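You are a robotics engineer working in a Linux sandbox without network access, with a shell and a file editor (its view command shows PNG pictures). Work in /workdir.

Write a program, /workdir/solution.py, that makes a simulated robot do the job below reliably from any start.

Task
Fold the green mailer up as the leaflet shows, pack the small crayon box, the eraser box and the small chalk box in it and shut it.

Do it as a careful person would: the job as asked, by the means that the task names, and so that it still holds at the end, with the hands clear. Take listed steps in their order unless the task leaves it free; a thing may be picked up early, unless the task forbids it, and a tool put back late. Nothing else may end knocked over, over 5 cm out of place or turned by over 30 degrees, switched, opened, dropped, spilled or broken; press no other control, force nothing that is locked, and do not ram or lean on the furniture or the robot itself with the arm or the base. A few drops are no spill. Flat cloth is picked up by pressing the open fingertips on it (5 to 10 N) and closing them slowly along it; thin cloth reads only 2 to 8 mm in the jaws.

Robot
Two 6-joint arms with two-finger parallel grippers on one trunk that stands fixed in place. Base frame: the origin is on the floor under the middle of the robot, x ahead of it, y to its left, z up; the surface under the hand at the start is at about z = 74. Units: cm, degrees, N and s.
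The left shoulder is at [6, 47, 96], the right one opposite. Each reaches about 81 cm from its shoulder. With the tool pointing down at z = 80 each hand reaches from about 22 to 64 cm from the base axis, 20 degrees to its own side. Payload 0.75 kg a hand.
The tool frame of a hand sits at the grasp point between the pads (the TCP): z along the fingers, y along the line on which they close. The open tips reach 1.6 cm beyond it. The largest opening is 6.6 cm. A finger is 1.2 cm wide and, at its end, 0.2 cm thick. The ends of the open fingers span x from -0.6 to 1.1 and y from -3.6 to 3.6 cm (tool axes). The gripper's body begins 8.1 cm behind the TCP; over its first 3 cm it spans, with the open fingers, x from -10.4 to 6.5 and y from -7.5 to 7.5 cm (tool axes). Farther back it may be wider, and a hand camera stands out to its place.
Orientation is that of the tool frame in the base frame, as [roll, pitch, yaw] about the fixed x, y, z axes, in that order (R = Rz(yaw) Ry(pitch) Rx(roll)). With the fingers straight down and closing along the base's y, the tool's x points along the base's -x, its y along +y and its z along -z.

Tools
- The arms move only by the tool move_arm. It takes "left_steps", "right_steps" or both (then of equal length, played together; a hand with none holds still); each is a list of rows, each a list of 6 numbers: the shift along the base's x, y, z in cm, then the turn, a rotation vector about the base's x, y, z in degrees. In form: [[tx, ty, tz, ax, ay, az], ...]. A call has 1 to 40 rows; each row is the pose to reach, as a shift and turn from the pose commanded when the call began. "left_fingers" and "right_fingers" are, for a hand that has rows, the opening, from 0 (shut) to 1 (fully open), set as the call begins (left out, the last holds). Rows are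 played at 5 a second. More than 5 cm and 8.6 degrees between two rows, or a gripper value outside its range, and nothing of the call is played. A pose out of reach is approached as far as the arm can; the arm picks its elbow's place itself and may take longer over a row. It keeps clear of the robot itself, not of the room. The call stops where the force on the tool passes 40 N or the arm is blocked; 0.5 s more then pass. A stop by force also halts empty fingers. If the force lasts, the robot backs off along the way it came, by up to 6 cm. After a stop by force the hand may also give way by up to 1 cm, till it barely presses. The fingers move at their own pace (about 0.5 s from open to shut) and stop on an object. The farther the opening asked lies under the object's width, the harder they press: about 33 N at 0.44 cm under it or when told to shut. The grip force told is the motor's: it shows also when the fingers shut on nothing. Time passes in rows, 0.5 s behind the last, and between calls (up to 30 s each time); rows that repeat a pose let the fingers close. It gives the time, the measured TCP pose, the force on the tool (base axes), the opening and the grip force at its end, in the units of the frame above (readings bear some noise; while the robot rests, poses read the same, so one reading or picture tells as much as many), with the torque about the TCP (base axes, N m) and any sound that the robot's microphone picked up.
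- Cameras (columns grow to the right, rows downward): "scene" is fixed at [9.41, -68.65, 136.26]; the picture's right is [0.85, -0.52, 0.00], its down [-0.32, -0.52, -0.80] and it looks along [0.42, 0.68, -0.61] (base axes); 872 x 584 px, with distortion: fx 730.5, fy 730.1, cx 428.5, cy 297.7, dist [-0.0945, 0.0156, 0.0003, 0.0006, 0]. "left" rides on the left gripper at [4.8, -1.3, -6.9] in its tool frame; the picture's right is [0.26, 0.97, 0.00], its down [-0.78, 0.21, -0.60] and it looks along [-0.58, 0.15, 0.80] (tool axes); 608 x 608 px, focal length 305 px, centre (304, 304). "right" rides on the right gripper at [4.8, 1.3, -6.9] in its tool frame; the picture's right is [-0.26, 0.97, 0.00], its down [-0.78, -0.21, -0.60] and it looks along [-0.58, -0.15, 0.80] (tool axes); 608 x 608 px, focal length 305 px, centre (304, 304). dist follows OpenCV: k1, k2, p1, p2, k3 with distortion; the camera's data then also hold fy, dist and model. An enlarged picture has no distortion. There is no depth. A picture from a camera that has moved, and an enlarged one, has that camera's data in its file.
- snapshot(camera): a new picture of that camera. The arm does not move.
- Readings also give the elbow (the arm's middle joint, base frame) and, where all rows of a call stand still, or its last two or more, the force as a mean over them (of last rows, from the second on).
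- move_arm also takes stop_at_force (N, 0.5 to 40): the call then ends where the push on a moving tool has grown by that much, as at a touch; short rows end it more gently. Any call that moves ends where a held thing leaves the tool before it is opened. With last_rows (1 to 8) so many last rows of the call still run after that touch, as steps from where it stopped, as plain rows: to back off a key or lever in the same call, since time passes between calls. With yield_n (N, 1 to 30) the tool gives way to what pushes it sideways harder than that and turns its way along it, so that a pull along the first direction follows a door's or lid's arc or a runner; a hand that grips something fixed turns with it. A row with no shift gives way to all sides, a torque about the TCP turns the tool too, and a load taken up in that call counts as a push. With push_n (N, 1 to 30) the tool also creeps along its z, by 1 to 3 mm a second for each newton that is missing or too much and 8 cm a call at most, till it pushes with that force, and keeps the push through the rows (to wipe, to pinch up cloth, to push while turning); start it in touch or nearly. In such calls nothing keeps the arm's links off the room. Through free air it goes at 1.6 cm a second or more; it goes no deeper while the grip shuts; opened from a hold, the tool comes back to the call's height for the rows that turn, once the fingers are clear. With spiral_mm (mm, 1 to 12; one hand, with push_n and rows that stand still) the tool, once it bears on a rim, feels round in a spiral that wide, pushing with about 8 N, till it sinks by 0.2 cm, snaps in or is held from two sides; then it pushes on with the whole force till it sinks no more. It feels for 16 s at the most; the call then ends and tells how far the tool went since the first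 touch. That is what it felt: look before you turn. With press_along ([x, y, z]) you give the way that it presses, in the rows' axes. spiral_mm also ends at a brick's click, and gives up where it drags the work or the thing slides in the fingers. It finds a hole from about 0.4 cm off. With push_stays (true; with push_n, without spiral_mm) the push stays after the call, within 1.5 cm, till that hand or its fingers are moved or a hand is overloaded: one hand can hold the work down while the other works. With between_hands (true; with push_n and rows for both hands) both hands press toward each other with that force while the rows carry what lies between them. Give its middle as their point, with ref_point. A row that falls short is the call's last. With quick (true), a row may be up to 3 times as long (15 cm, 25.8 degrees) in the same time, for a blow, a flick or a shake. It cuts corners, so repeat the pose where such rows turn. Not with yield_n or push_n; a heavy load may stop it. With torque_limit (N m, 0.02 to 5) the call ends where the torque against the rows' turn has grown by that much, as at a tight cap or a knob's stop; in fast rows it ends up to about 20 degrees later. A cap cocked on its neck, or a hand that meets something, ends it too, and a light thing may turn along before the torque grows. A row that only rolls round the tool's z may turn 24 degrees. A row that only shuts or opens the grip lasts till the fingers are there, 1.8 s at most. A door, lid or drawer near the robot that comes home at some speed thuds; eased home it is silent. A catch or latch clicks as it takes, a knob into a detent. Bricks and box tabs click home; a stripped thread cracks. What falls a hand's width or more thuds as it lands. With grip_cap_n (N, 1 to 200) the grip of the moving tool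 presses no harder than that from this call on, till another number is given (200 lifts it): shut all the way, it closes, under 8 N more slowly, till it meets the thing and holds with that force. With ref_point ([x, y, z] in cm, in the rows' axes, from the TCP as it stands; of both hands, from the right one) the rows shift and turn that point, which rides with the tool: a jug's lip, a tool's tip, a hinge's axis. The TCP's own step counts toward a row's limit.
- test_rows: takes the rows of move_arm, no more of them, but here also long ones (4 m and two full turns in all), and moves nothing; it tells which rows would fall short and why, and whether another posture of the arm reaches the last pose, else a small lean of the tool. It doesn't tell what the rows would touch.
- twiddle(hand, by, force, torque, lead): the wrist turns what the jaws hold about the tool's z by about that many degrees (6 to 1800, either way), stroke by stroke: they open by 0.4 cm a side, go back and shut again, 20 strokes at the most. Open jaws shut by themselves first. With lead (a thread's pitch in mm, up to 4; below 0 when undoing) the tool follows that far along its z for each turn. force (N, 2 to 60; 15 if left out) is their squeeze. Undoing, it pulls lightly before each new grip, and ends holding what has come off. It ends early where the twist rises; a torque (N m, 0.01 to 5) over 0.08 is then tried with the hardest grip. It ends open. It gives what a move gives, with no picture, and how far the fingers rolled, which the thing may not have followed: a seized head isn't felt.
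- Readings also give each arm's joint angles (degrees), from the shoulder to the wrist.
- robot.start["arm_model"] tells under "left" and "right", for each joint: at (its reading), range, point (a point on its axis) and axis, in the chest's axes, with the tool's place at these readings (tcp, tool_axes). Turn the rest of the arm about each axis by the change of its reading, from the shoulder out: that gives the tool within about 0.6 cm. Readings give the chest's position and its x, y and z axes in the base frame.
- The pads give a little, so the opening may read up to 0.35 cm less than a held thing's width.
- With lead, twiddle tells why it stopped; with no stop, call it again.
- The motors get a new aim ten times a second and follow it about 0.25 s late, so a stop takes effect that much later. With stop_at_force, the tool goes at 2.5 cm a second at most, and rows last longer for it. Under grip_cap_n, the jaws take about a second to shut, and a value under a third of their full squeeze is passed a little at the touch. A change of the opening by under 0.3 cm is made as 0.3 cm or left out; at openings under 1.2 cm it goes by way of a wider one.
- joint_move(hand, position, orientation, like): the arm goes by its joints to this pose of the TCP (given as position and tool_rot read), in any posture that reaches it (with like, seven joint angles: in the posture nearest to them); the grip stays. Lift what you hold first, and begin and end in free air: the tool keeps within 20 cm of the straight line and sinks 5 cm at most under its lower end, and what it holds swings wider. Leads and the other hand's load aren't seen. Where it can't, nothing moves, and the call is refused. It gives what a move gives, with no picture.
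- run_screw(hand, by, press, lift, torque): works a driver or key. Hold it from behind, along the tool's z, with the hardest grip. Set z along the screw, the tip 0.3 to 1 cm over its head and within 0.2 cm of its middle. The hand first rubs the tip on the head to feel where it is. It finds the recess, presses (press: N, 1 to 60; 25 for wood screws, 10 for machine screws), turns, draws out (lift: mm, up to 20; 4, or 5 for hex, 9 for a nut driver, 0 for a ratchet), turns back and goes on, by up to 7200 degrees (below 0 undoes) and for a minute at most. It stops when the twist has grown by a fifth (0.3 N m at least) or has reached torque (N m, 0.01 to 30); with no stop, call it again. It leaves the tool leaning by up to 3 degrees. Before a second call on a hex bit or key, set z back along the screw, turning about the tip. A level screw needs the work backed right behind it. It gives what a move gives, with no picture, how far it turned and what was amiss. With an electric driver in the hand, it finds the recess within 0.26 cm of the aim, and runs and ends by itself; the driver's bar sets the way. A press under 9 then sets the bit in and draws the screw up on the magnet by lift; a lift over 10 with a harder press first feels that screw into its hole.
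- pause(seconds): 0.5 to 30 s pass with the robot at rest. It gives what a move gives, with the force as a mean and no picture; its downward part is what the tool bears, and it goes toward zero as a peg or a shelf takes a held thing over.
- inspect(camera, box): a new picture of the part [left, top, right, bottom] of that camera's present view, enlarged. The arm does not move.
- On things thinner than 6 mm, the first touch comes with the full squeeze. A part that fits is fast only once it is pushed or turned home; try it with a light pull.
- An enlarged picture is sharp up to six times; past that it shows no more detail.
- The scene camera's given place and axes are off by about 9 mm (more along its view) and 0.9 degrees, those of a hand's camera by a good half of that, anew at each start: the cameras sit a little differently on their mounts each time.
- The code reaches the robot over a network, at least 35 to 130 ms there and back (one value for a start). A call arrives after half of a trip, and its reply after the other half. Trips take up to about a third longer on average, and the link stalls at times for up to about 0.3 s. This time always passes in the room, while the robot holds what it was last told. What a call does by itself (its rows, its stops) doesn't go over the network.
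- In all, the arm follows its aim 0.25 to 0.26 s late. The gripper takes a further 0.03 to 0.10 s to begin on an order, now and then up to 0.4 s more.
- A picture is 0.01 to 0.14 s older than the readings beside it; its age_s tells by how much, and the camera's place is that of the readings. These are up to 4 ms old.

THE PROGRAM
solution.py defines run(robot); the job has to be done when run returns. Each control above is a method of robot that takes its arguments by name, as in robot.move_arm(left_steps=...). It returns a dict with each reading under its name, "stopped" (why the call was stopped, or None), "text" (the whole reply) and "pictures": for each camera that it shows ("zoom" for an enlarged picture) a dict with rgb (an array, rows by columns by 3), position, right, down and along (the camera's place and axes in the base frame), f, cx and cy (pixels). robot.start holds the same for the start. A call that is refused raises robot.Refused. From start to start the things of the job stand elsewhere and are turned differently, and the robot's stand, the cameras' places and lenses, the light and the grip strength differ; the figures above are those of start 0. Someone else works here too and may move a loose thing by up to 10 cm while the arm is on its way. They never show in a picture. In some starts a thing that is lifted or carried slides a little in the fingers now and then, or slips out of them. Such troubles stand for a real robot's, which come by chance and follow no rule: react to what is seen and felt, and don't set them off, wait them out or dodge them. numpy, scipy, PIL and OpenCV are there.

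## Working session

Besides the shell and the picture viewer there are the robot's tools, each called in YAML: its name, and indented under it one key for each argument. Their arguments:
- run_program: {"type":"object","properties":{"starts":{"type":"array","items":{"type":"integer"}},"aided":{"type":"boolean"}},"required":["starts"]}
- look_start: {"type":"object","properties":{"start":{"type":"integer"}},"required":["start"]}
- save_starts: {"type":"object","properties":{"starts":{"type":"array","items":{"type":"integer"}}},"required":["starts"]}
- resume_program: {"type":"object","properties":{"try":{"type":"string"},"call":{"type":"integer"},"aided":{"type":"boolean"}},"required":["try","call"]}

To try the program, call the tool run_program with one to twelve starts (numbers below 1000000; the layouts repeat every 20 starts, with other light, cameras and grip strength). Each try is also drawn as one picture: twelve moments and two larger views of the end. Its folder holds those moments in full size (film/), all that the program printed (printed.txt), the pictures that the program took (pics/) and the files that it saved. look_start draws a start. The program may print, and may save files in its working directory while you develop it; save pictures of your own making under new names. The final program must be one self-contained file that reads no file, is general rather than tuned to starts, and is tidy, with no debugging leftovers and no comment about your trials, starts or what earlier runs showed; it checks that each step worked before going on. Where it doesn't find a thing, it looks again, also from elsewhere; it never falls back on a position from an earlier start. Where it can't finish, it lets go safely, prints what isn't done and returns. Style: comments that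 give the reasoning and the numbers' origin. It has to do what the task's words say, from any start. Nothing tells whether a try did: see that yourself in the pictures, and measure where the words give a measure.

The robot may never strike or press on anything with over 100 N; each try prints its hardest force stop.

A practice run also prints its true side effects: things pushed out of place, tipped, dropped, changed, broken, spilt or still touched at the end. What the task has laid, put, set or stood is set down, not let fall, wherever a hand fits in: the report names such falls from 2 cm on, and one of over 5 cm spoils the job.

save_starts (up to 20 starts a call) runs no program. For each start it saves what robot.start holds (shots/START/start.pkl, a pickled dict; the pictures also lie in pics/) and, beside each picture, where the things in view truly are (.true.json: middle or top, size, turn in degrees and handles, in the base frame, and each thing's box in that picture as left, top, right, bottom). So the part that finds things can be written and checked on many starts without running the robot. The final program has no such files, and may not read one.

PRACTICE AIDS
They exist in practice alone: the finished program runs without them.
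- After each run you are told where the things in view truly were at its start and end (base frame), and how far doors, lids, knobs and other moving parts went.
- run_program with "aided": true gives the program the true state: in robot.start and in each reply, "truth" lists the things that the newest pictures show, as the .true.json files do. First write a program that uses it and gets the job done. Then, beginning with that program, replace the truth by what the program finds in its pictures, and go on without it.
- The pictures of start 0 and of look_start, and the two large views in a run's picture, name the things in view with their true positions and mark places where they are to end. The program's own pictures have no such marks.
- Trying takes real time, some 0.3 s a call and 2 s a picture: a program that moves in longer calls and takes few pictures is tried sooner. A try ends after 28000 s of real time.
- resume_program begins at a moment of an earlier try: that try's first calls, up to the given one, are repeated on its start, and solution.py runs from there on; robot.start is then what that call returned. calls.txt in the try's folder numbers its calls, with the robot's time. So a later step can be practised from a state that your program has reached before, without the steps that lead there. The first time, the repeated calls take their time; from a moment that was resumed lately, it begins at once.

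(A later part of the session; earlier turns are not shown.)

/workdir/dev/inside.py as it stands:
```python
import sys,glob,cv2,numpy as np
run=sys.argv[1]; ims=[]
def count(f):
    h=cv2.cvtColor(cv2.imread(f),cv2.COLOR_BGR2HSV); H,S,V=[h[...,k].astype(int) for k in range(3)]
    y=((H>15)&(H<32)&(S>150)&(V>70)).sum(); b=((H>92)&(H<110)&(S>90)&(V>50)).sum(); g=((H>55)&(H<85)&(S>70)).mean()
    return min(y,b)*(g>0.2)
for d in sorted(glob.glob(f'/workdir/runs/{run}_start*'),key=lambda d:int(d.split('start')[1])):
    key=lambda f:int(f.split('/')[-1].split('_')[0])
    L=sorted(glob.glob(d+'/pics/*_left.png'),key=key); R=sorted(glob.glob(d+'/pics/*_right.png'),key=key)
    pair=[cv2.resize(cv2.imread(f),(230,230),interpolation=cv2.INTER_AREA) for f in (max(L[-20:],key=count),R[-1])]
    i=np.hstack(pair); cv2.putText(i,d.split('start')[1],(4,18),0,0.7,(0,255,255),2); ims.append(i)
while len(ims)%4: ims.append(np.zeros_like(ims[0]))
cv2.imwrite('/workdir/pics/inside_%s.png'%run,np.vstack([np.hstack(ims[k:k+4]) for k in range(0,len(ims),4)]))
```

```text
truly, at the start (base frame, cm): green mailer middle [37.8, -14.4, 74.1], turned -95.0 degrees; small crayon box middle [51.6, 22.6, 75.2], turned -80.0 degrees; green mailer inside top [38.2, -14.5, 74.3], turned -95.0 degrees; eraser box middle [43.1, 21.5, 75.2], turned -80.0 degrees; small chalk box middle [35.2, 20.5, 75.2], turned -80.0 degrees; green mailer front wall middle [29.8, -13.7, 74.1], turned to 0.0 degrees (shut 90.0, open 0.0); green mailer left front ear middle [30.9, -2.5, 74.1], turned to -0.0 degrees (shut 90.0, open 0.0); green mailer left outer wall middle [38.9, -2.2, 74.1], turned to -0.0 degrees (shut 90.0, open 0.0); green mailer back wall middle [45.9, -15.2, 74.1], turned to -0.0 degrees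 (shut 90.0, open 0.0); supply tray middle [43.1, 21.5, 74.5], turned -83.0 degrees; green mailer left wall top middle [39.2, 1.0, 74.1], turned to -0.0 degrees (shut 90.0, open 0.0); green mailer right front ear middle [28.9, -24.9, 74.1], turned to -0.0 degrees (shut 90.0, open 0.0); green mailer left back ear middle [46.7, -3.9, 74.1], turned to 0.0 degrees (shut 90.0, open 0.0); green mailer right outer wall middle [36.7, -26.6, 74.1], turned to -0.0 degrees (shut 90.0, open 0.0); green mailer left inner wall middle [39.5, 4.1, 74.1], turned to -0.0 degrees (shut 90.0, open 0.0); green mailer right back ear middle [44.7, -26.3, 74.1], turned to 0.0 degrees (shut 90.0, open 0.0)
truly, at the end (base frame, cm): green mailer left wall top middle [31.0, -2.2, 79.9], turned to 93.9 degrees (shut 90.0, open 0.0); green mailer right wall top middle [36.3, -19.4, 79.9], turned to 93.5 degrees (shut 90.0, open 0.0); green mailer left outer wall middle [30.9, -1.8, 77.1], turned to 89.5 degrees (shut 90.0, open 0.0); green mailer right outer wall middle [36.4, -19.7, 77.1], turned to 89.5 degrees (shut 90.0, open 0.0); green mailer left inner wall middle [31.1, -2.5, 77.1], turned to 85.4 degrees (shut 90.0, open 0.0); green mailer left lid wing middle [31.3, -3.0, 77.6], turned to 91.6 degrees (shut 90.0, open 0.0); green mailer right lid wing middle [36.2, -18.6, 77.6], turned to 88.9 degrees (shut 90.0, open 0.0); green mailer right inner wall middle [36.2, -19.0, 77.1], turned to 85.8 degrees (shut 90.0, open 0.0); green mailer lid middle [33.7, -10.8, 79.7], turned to 91.4 degrees (shut 90.0, open 0.0); supply tray middle [43.1, 21.5, 74.5], turned -83.0 degrees; green mailer front wall middle [28.7, -12.3, 77.0], turned to 89.2 degrees (shut 90.0, open 0.0); green mailer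 back wall middle [38.5, -9.3, 77.1], turned to 91.2 degrees (shut 90.0, open 0.0); day cup middle [46.0, -57.4, 75.5], turned -90.0 degrees; day cup middle [53.0, -55.3, 75.5], turned -90.0 degrees; timer battery middle [61.0, -56.7, 76.9], turned -90.0 degrees; day cup middle [53.0, -62.5, 75.5], turned -90.0 degrees
truly, parts that move: green mailer front wall turns from 90 (shut) to 0 (open) degrees: 0 at the start, 0 to 141.7 on the way, 89.2 at the end; green mailer left front ear turns from 90 (shut) to 0 (open) degrees: -0 at the start, -11 to 155.4 on the way, 89.4 at the end; green mailer left outer wall turns from 90 (shut) to 0 (open) degrees: -0 at the start, -0 to 90.5 on the way, 89.5 at the end; green mailer back wall turns from 90 (shut) to 0 (open) degrees: -0 at the start, -0.1 to 137.5 on the way, 91.2 at the end; green mailer left wall top turns from 90 (shut) to 0 (open) degrees: -0 at the start, -0 to 99.5 on the way, 93.9 at the end; green mailer right front ear turns from 90 (shut) to 0 (open) degrees: -0 at the start, -11 to 148 on the way, 89.4 at the end; green mailer left back ear turns from 90 (shut) to 0 (open) degrees: 0 at the start, -1.1 to 133.1 on the way, 89.4 at the end; green mailer right outer wall turns from 90 (shut) to 0 (open) degrees: -0 at the start, -0 to 90.5 on the way, 89.5 at the end
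The mailer is folded, packed and shut.

start 418: the program ran to its end; ended at 1015 s after 515 calls; force stops 0; side effects: none; picture: runs/117_start418/film.png
truly, at the start (base frame, cm): green mailer middle [36.1, -26.6, 74.1], turned -58.0 degrees; small crayon box middle [44.1, 9.0, 75.2], turned -94.0 degrees; eraser box middle [35.6, 10.0, 75.2], turned -94.0 degrees; small chalk box middle [27.6, 10.9, 75.2], turned -94.0 degrees; supply tray middle [35.6, 10.0, 74.5], turned -97.0 degrees; green mailer right outer wall middle [42.7, -36.9, 74.1], turned to -0.0 degrees (shut 90.0, open 0.0); green mailer right wall top middle [44.4, -39.6, 74.1], turned to -0.0 degrees (shut 90.0, open 0.0); green mailer right back ear middle [48.8, -31.8, 74.1], turned to 0.0 degrees (shut 90.0, open 0.0); green mailer right inner wall middle [46.1, -42.3, 74.1], turned to -0.0 degrees (shut 90.0, open 0.0); green mailer right front ear middle [35.5, -40.3, 74.1], turned to -0.0 degrees (shut 90.0, open 0.0); green mailer right lid wing middle [55.2, -26.7, 74.1], turned to 0.0 degrees (shut 90.0, open 0.0); green mailer back wall middle [43.0, -22.2, 74.1], turned to -0.0 degrees (shut 90.0, open 0.0); green mailer left lid wing middle [44.1, -9.3, 74.1], turned to 0.0 degrees (shut 90.0, open 0.0); green mailer front wall middle [29.4, -30.8, 74.1], turned to 0.0 degrees (shut 90.0, open 0.0); green mailer left inner wall middle [26.2, -10.8, 74.1], turned to -0.0 degrees (shut 90.0, open 0.0); green mailer left back ear middle [36.8, -12.8, 74.1], turned to 0.0 degrees (shut 90.0, open 0.0)
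truly, at the end (base frame, cm): green mailer right wall top middle [36.6, -19.7, 79.9], turned to 93.4 degrees (shut 90.0, open 0.0); green mailer left wall top middle [31.7, -2.3, 79.9], turned to 94.1 degrees (shut 90.0, open 0.0); supply tray middle [35.6, 10.0, 74.5], turned -97.0 degrees; green mailer right outer wall middle [36.7, -20.0, 77.1], turned to 89.5 degrees (shut 90.0, open 0.0); green mailer left outer wall middle [31.6, -2.0, 77.1], turned to 89.5 degrees (shut 90.0, open 0.0); green mailer right inner wall middle [36.5, -19.3, 77.1], turned to 85.9 degrees (shut 90.0, open 0.0); green mailer right lid wing middle [36.4, -18.7, 77.6], turned to 93.2 degrees (shut 90.0, open 0.0); green mailer left inner wall middle [31.8, -2.7, 77.1], turned to 85.2 degrees (shut 90.0, open 0.0); green mailer left lid wing middle [32.0, -3.2, 77.6], turned to 93.7 degrees (shut 90.0, open 0.0); green mailer lid middle [34.2, -11.0, 79.7], turned to 91.4 degrees (shut 90.0, open 0.0); green mailer back wall middle [39.0, -9.6, 77.1], turned to 91.3 degrees (shut 90.0, open 0.0); green mailer front wall middle [29.1, -12.4, 77.0], turned to 89.2 degrees (shut 90.0, open 0.0); mailer leaflet middle [76.7, -21.5, 87.3], turned -105.0 degrees; day cup middle [53.0, -65.3, 75.5], turned -90.0 degrees; day cup middle [46.0, -67.4, 75.5], turned -90.0 degrees; timer battery middle [61.0, -66.7, 76.9], turned -90.0 degrees
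truly, parts that move: green mailer right outer wall turns from 90 (shut) to 0 (open) degrees: -0 at the start, -0 to 90.4 on the way, 89.5 at the end; green mailer right wall top turns from 90 (shut) to 0 (open) degrees: -0 at the start, -0 to 96.3 on the way, 93.4 at the end; green mailer right back ear turns from 90 (shut) to 0 (open) degrees: 0 at the start, -21.6 to 133.1 on the way, 89.4 at the end; green mailer right inner wall turns from 90 (shut) to 0 (open) degrees: -0 at the start, -0 to 107.9 on the way, 85.9 at the end; green mailer right front ear turns from 90 (shut) to 0 (open) degrees: -0 at the start, -12.2 to 157.4 on the way, 89.4 at the end; green mailer right lid wing turns from 90 (shut) to 0 (open) degrees: 0 at the start, 0 to 163.3 on the way, 93.2 at the end; green mailer back wall turns from 90 (shut) to 0 (open) degrees: -0 at the start, -0.2 to 139 on the way, 91.3 at the end; green mailer left lid wing turns from 90 (shut) to 0 (open) degrees: 0 at the start, 0 to 160.7 on the way, 93.7 at the end
The mailer is folded, packed and shut.

start 427: the program ran to its end; ended at 958 s after 481 calls; force stops 0; side effects: none; picture: runs/117_start427/film.png
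truly, at the start (base frame, cm): green mailer middle [29.5, -10.8, 74.1], turned -86.0 degrees; small crayon box middle [32.8, 33.5, 75.2], turned 20.0 degrees; green mailer inside top [29.9, -10.7, 74.3], turned -86.0 degrees; eraser box middle [35.3, 25.3, 75.2], turned 20.0 degrees; small chalk box middle [37.7, 17.7, 75.2], turned 20.0 degrees; supply tray middle [35.3, 25.3, 74.5], turned 17.0 degrees; green mailer left outer wall middle [28.8, 1.5, 74.1], turned to -0.0 degrees (shut 90.0, open 0.0); green mailer left wall top middle [28.6, 4.7, 74.1], turned to -0.0 degrees (shut 90.0, open 0.0); green mailer left front ear middle [20.9, 0.0, 74.1], turned to -0.0 degrees (shut 90.0, open 0.0); green mailer left back ear middle [36.7, 0.9, 74.1], turned to 0.0 degrees (shut 90.0, open 0.0); green mailer left inner wall middle [28.4, 7.8, 74.1], turned to -0.0 degrees (shut 90.0, open 0.0); green mailer front wall middle [21.5, -11.3, 74.1], turned to 0.0 degrees (shut 90.0, open 0.0); green mailer back wall middle [37.6, -10.3, 74.1], turned to -0.0 degrees (shut 90.0, open 0.0); green mailer left lid wing middle [44.8, 0.5, 74.1], turned to 0.0 degrees (shut 90.0, open 0.0); green mailer lid middle [45.4, -9.8, 74.1], turned to -0.0 degrees (shut 90.0, open 0.0); green mailer right outer wall middle [30.3, -23.0, 74.1], turned to -0.0 degrees (shut 90.0, open 0.0)
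truly, at the end (base frame, cm): green mailer right wall top middle [36.4, -18.8, 79.9], turned to 93.7 degrees (shut 90.0, open 0.0); green mailer left wall top middle [30.9, -1.7, 79.9], turned to 93.9 degrees (shut 90.0, open 0.0); green mailer right outer wall middle [36.5, -19.2, 77.1], turned to 89.5 degrees (shut 90.0, open 0.0); green mailer right inner wall middle [36.3, -18.5, 77.1], turned to 85.5 degrees (shut 90.0, open 0.0); green mailer right lid wing middle [36.2, -17.9, 77.6], turned to 92.7 degrees (shut 90.0, open 0.0); green mailer left outer wall middle [30.8, -1.4, 77.1], turned to 89.5 degrees (shut 90.0, open 0.0); green mailer left inner wall middle [31.0, -2.0, 77.1], turned to 85.4 degrees (shut 90.0, open 0.0); green mailer left lid wing middle [31.3, -2.5, 77.6], turned to 93.4 degrees (shut 90.0, open 0.0); supply tray middle [35.3, 25.3, 74.5], turned 17.0 degrees; green mailer lid middle [33.7, -10.2, 79.7], turned to 91.5 degrees (shut 90.0, open 0.0); green mailer back wall middle [38.5, -8.7, 77.1], turned to 91.2 degrees (shut 90.0, open 0.0); green mailer front wall middle [28.7, -11.8, 77.0], turned to 89.2 degrees (shut 90.0, open 0.0); day cup middle [48.0, -50.3, 75.5], turned -90.0 degrees; day cup middle [41.0, -52.4, 75.5], turned -90.0 degrees; timer battery middle [56.0, -51.7, 76.9], turned -90.0 degrees; day cup middle [48.0, -57.5, 75.5], turned -90.0 degrees
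truly, parts that move: green mailer left outer wall turns from 90 (shut) to 0 (open) degrees: -0 at the start, -0.2 to 90.5 on the way, 89.5 at the end; green mailer left wall top turns from 90 (shut) to 0 (open) degrees: -0 at the start, -0 to 99.5 on the way, 93.9 at the end; green mailer left front ear turns from 90 (shut) to 0 (open) degrees: -0 at the start, -10.1 to 148.6 on the way, 89.4 at the end; green mailer left back ear turns from 90 (shut) to 0 (open) degrees: 0 at the start, -1.1 to 135.9 on the way, 89.4 at the end; green mailer left inner wall turns from 90 (shut) to 0 (open) degrees: -0 at the start, -0 to 110.4 on the way, 85.4 at the end; green mailer front wall turns from 90 (shut) to 0 (open) degrees: 0 at the start, 0 to 141.3 on the way, 89.2 at the end; green mailer back wall turns from 90 (shut) to 0 (open) degrees: -0 at the start, -0 to 138.7 on the way, 91.2 at the end; green mailer left lid wing turns from 90 (shut) to 0 (open) degrees: 0 at the start, 0 to 159.6 on the way, 93.4 at the end
The mailer is folded, packed and shut.

start 437: the program ran to its end; ended at 1089 s after 548 calls; force stops 0; side effects: none; picture: runs/117_start437/film.png
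truly, at the start (base frame, cm): green mailer middle [37.8, -14.5, 74.1], turned -95.0 degrees; small crayon box middle [51.7, 22.6, 75.2], turned -80.0 degrees; green mailer inside top [38.2, -14.5, 74.3], turned -95.0 degrees; eraser box middle [43.1, 21.5, 75.2], turned -80.0 degrees; small chalk box middle [35.2, 20.5, 75.2], turned -80.0 degrees; green mailer front wall middle [29.8, -13.7, 74.1], turned to 0.0 degrees (shut 90.0, open 0.0); green mailer left front ear middle [30.9, -2.6, 74.1], turned to -0.0 degrees (shut 90.0, open 0.0); green mailer left outer wall middle [38.9, -2.2, 74.1], turned to -0.0 degrees (shut 90.0, open 0.0); green mailer back wall middle [45.9, -15.2, 74.1], turned to -0.0 degrees (shut 90.0, open 0.0); green mailer right front ear middle [28.9, -24.9, 74.1], turned to -0.0 degrees (shut 90.0, open 0.0); green mailer left wall top middle [39.2, 1.0, 74.1], turned to -0.0 degrees (shut 90.0, open 0.0); green mailer right outer wall middle [36.7, -26.7, 74.1], turned to -0.0 degrees (shut 90.0, open 0.0); green mailer left back ear middle [46.7, -4.0, 74.1], turned to 0.0 degrees (shut 90.0, open 0.0); green mailer left inner wall middle [39.5, 4.1, 74.1], turned to -0.0 degrees (shut 90.0, open 0.0); green mailer right wall top middle [36.4, -29.9, 74.1], turned to -0.0 degrees (shut 90.0, open 0.0); green mailer right back ear middle [44.7, -26.3, 74.1], turned to 0.0 degrees (shut 90.0, open 0.0)
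truly, at the end (base frame, cm): green mailer right wall top middle [37.2, -19.8, 79.9], turned to 93.3 degrees (shut 90.0, open 0.0); green mailer left wall top middle [31.4, -2.7, 79.9], turned to 93.8 degrees (shut 90.0, open 0.0); green mailer right outer wall middle [37.3, -20.1, 77.1], turned to 89.5 degrees (shut 90.0, open 0.0); green mailer left outer wall middle [31.3, -2.4, 77.1], turned to 89.5 degrees (shut 90.0, open 0.0); green mailer right inner wall middle [37.0, -19.4, 77.1], turned to 86.0 degrees (shut 90.0, open 0.0); green mailer right lid wing middle [37.0, -18.9, 77.6], turned to 93.1 degrees (shut 90.0, open 0.0); green mailer left inner wall middle [31.6, -3.0, 77.1], turned to 85.5 degrees (shut 90.0, open 0.0); green mailer left lid wing middle [31.8, -3.5, 77.6], turned to 92.8 degrees (shut 90.0, open 0.0); green mailer lid middle [34.3, -11.2, 79.7], turned to 91.4 degrees (shut 90.0, open 0.0); green mailer back wall middle [39.1, -9.6, 77.1], turned to 91.3 degrees (shut 90.0, open 0.0); supply tray middle [43.1, 21.5, 74.5], turned -83.0 degrees; green mailer tuck flap middle [29.7, -12.8, 76.9], turned to 88.2 degrees (shut 90.0, open 0.0); green mailer front wall middle [29.4, -12.9, 77.0], turned to 89.1 degrees (shut 90.0, open 0.0); day cup middle [46.0, -57.4, 75.5], turned -90.0 degrees; day cup middle [53.0, -55.3, 75.5], turned -90.0 degrees; timer battery middle [61.0, -56.7, 76.9], turned -90.0 degrees
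truly, parts that move: green mailer front wall turns from 90 (shut) to 0 (open) degrees: 0 at the start, 0 to 140.9 on the way, 89.1 at the end; green mailer left front ear turns from 90 (shut) to 0 (open) degrees: -0 at the start, -9.3 to 152.1 on the way, 89.4 at the end; green mailer left outer wall turns from 90 (shut) to 0 (open) degrees: -0 at the start, -0 to 90.5 on the way, 89.5 at the end; green mailer back wall turns from 90 (shut) to 0 (open) degrees: -0 at the start, -0.1 to 137.5 on the way, 91.3 at the end; green mailer right front ear turns from 90 (shut) to 0 (open) degrees: -0 at the start, -9.3 to 148.4 on the way, 89.4 at the end; green mailer left wall top turns from 90 (shut) to 0 (open) degrees: -0 at the start, -0 to 99.4 on the way, 93.8 at the end; green mailer right outer wall turns from 90 (shut) to 0 (open) degrees: -0 at the start, -0 to 90.5 on the way, 89.5 at the end; green mailer left back ear turns from 90 (shut) to 0 (open) degrees: 0 at the start, -1.2 to 131.4 on the way, 89.4 at the end
Trouble at 'pack the eraser box': stopped in row 5 (left hand): the held thing left the tool; the commanded pose is now the measured one
The mailer is folded, packed and shut.
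```

```bash
cd /workdir; cmp solution.py old/solution_117.py && echo same; python3 dev/inside.py 117; grep -nE "print\(|open\(|import " solution.py; grep -niE "trial|start [0-9]|earlier run|debug|TODO" solution.py
```

```text
same
7:import re
8:from collections import namedtuple
9:from contextlib import suppress
10:from copy import copy
11:from itertools import product
13:import cv2
14:import numpy as np
15:from scipy.ndimage import binary_closing, binary_opening, map_coordinates, maximum_filter
16:from scipy.optimize import least_squares, minimize
2094:            print(f"Trouble at '{name}': {trouble}")
2104:        print("The hands may not be clear:", trouble)
2105:    print("Not done:", "; ".join(name for name, *_ in steps))
2113:    print("The mailer is folded, packed and shut.")
```

View /workdir/pics/inside_117.png

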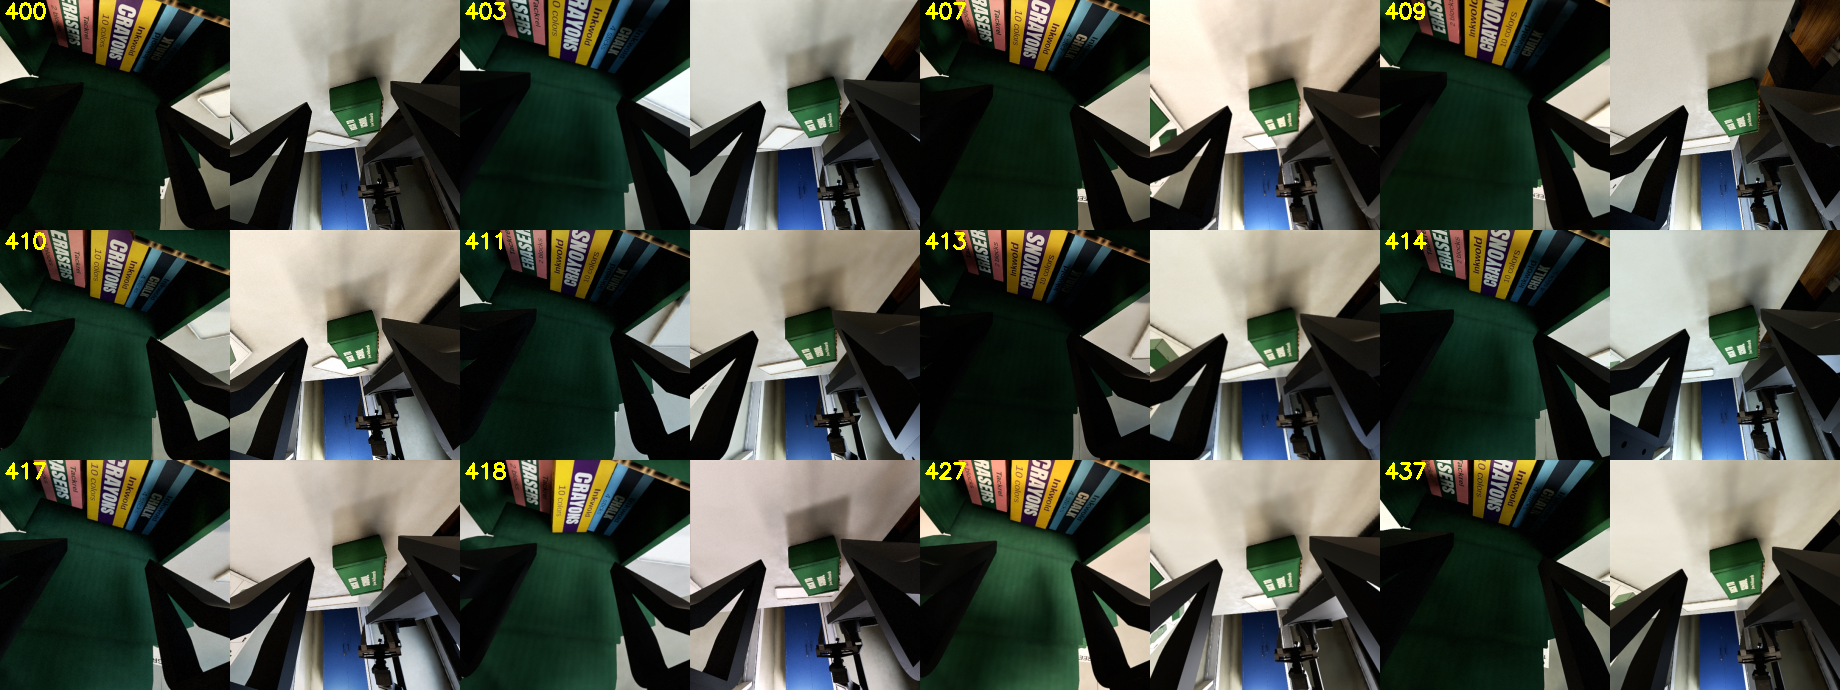

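View /workdir/runs/117_start437/film.png

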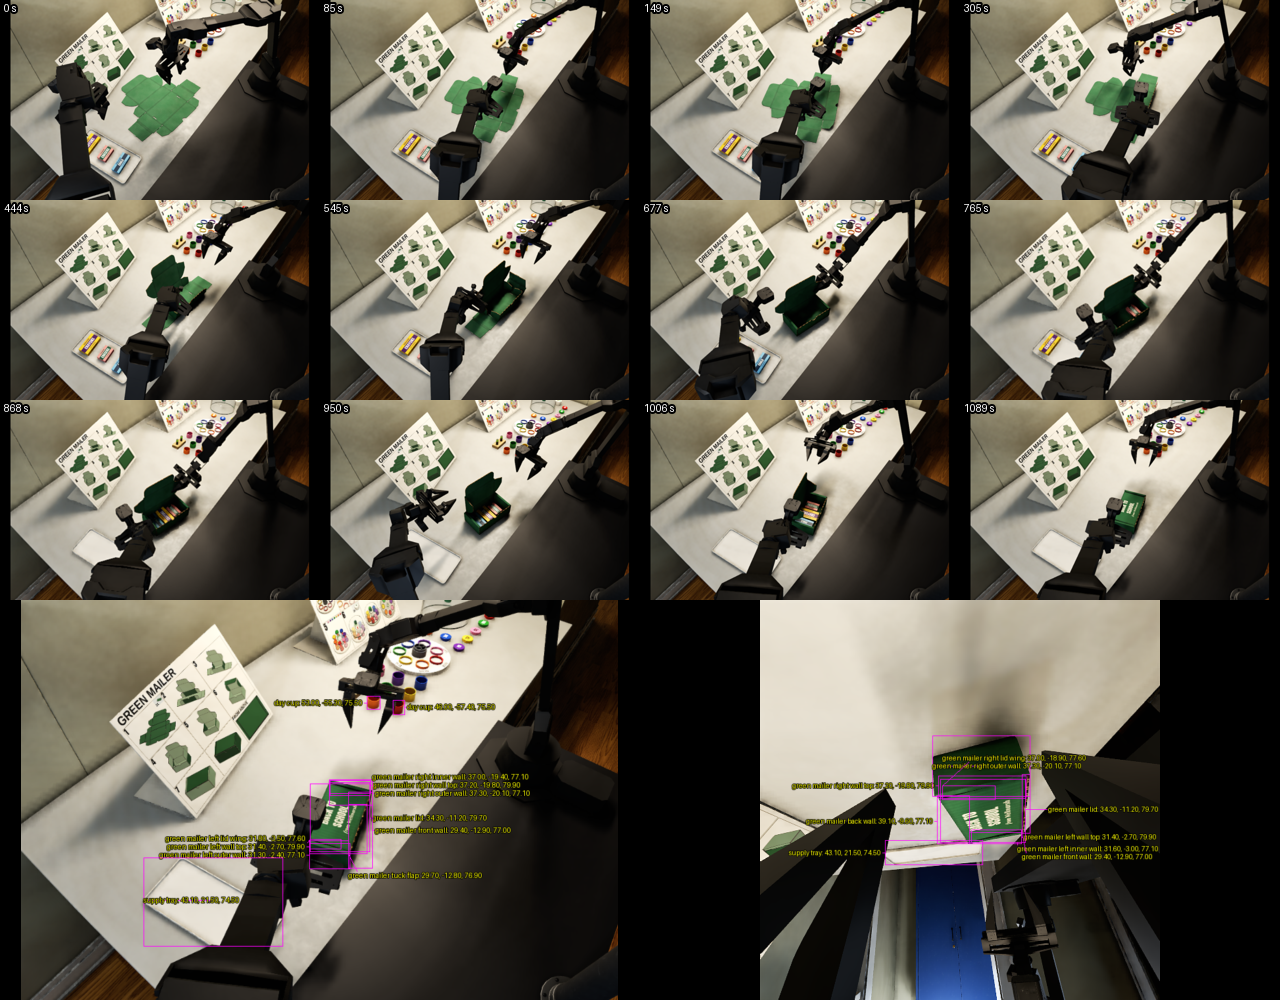

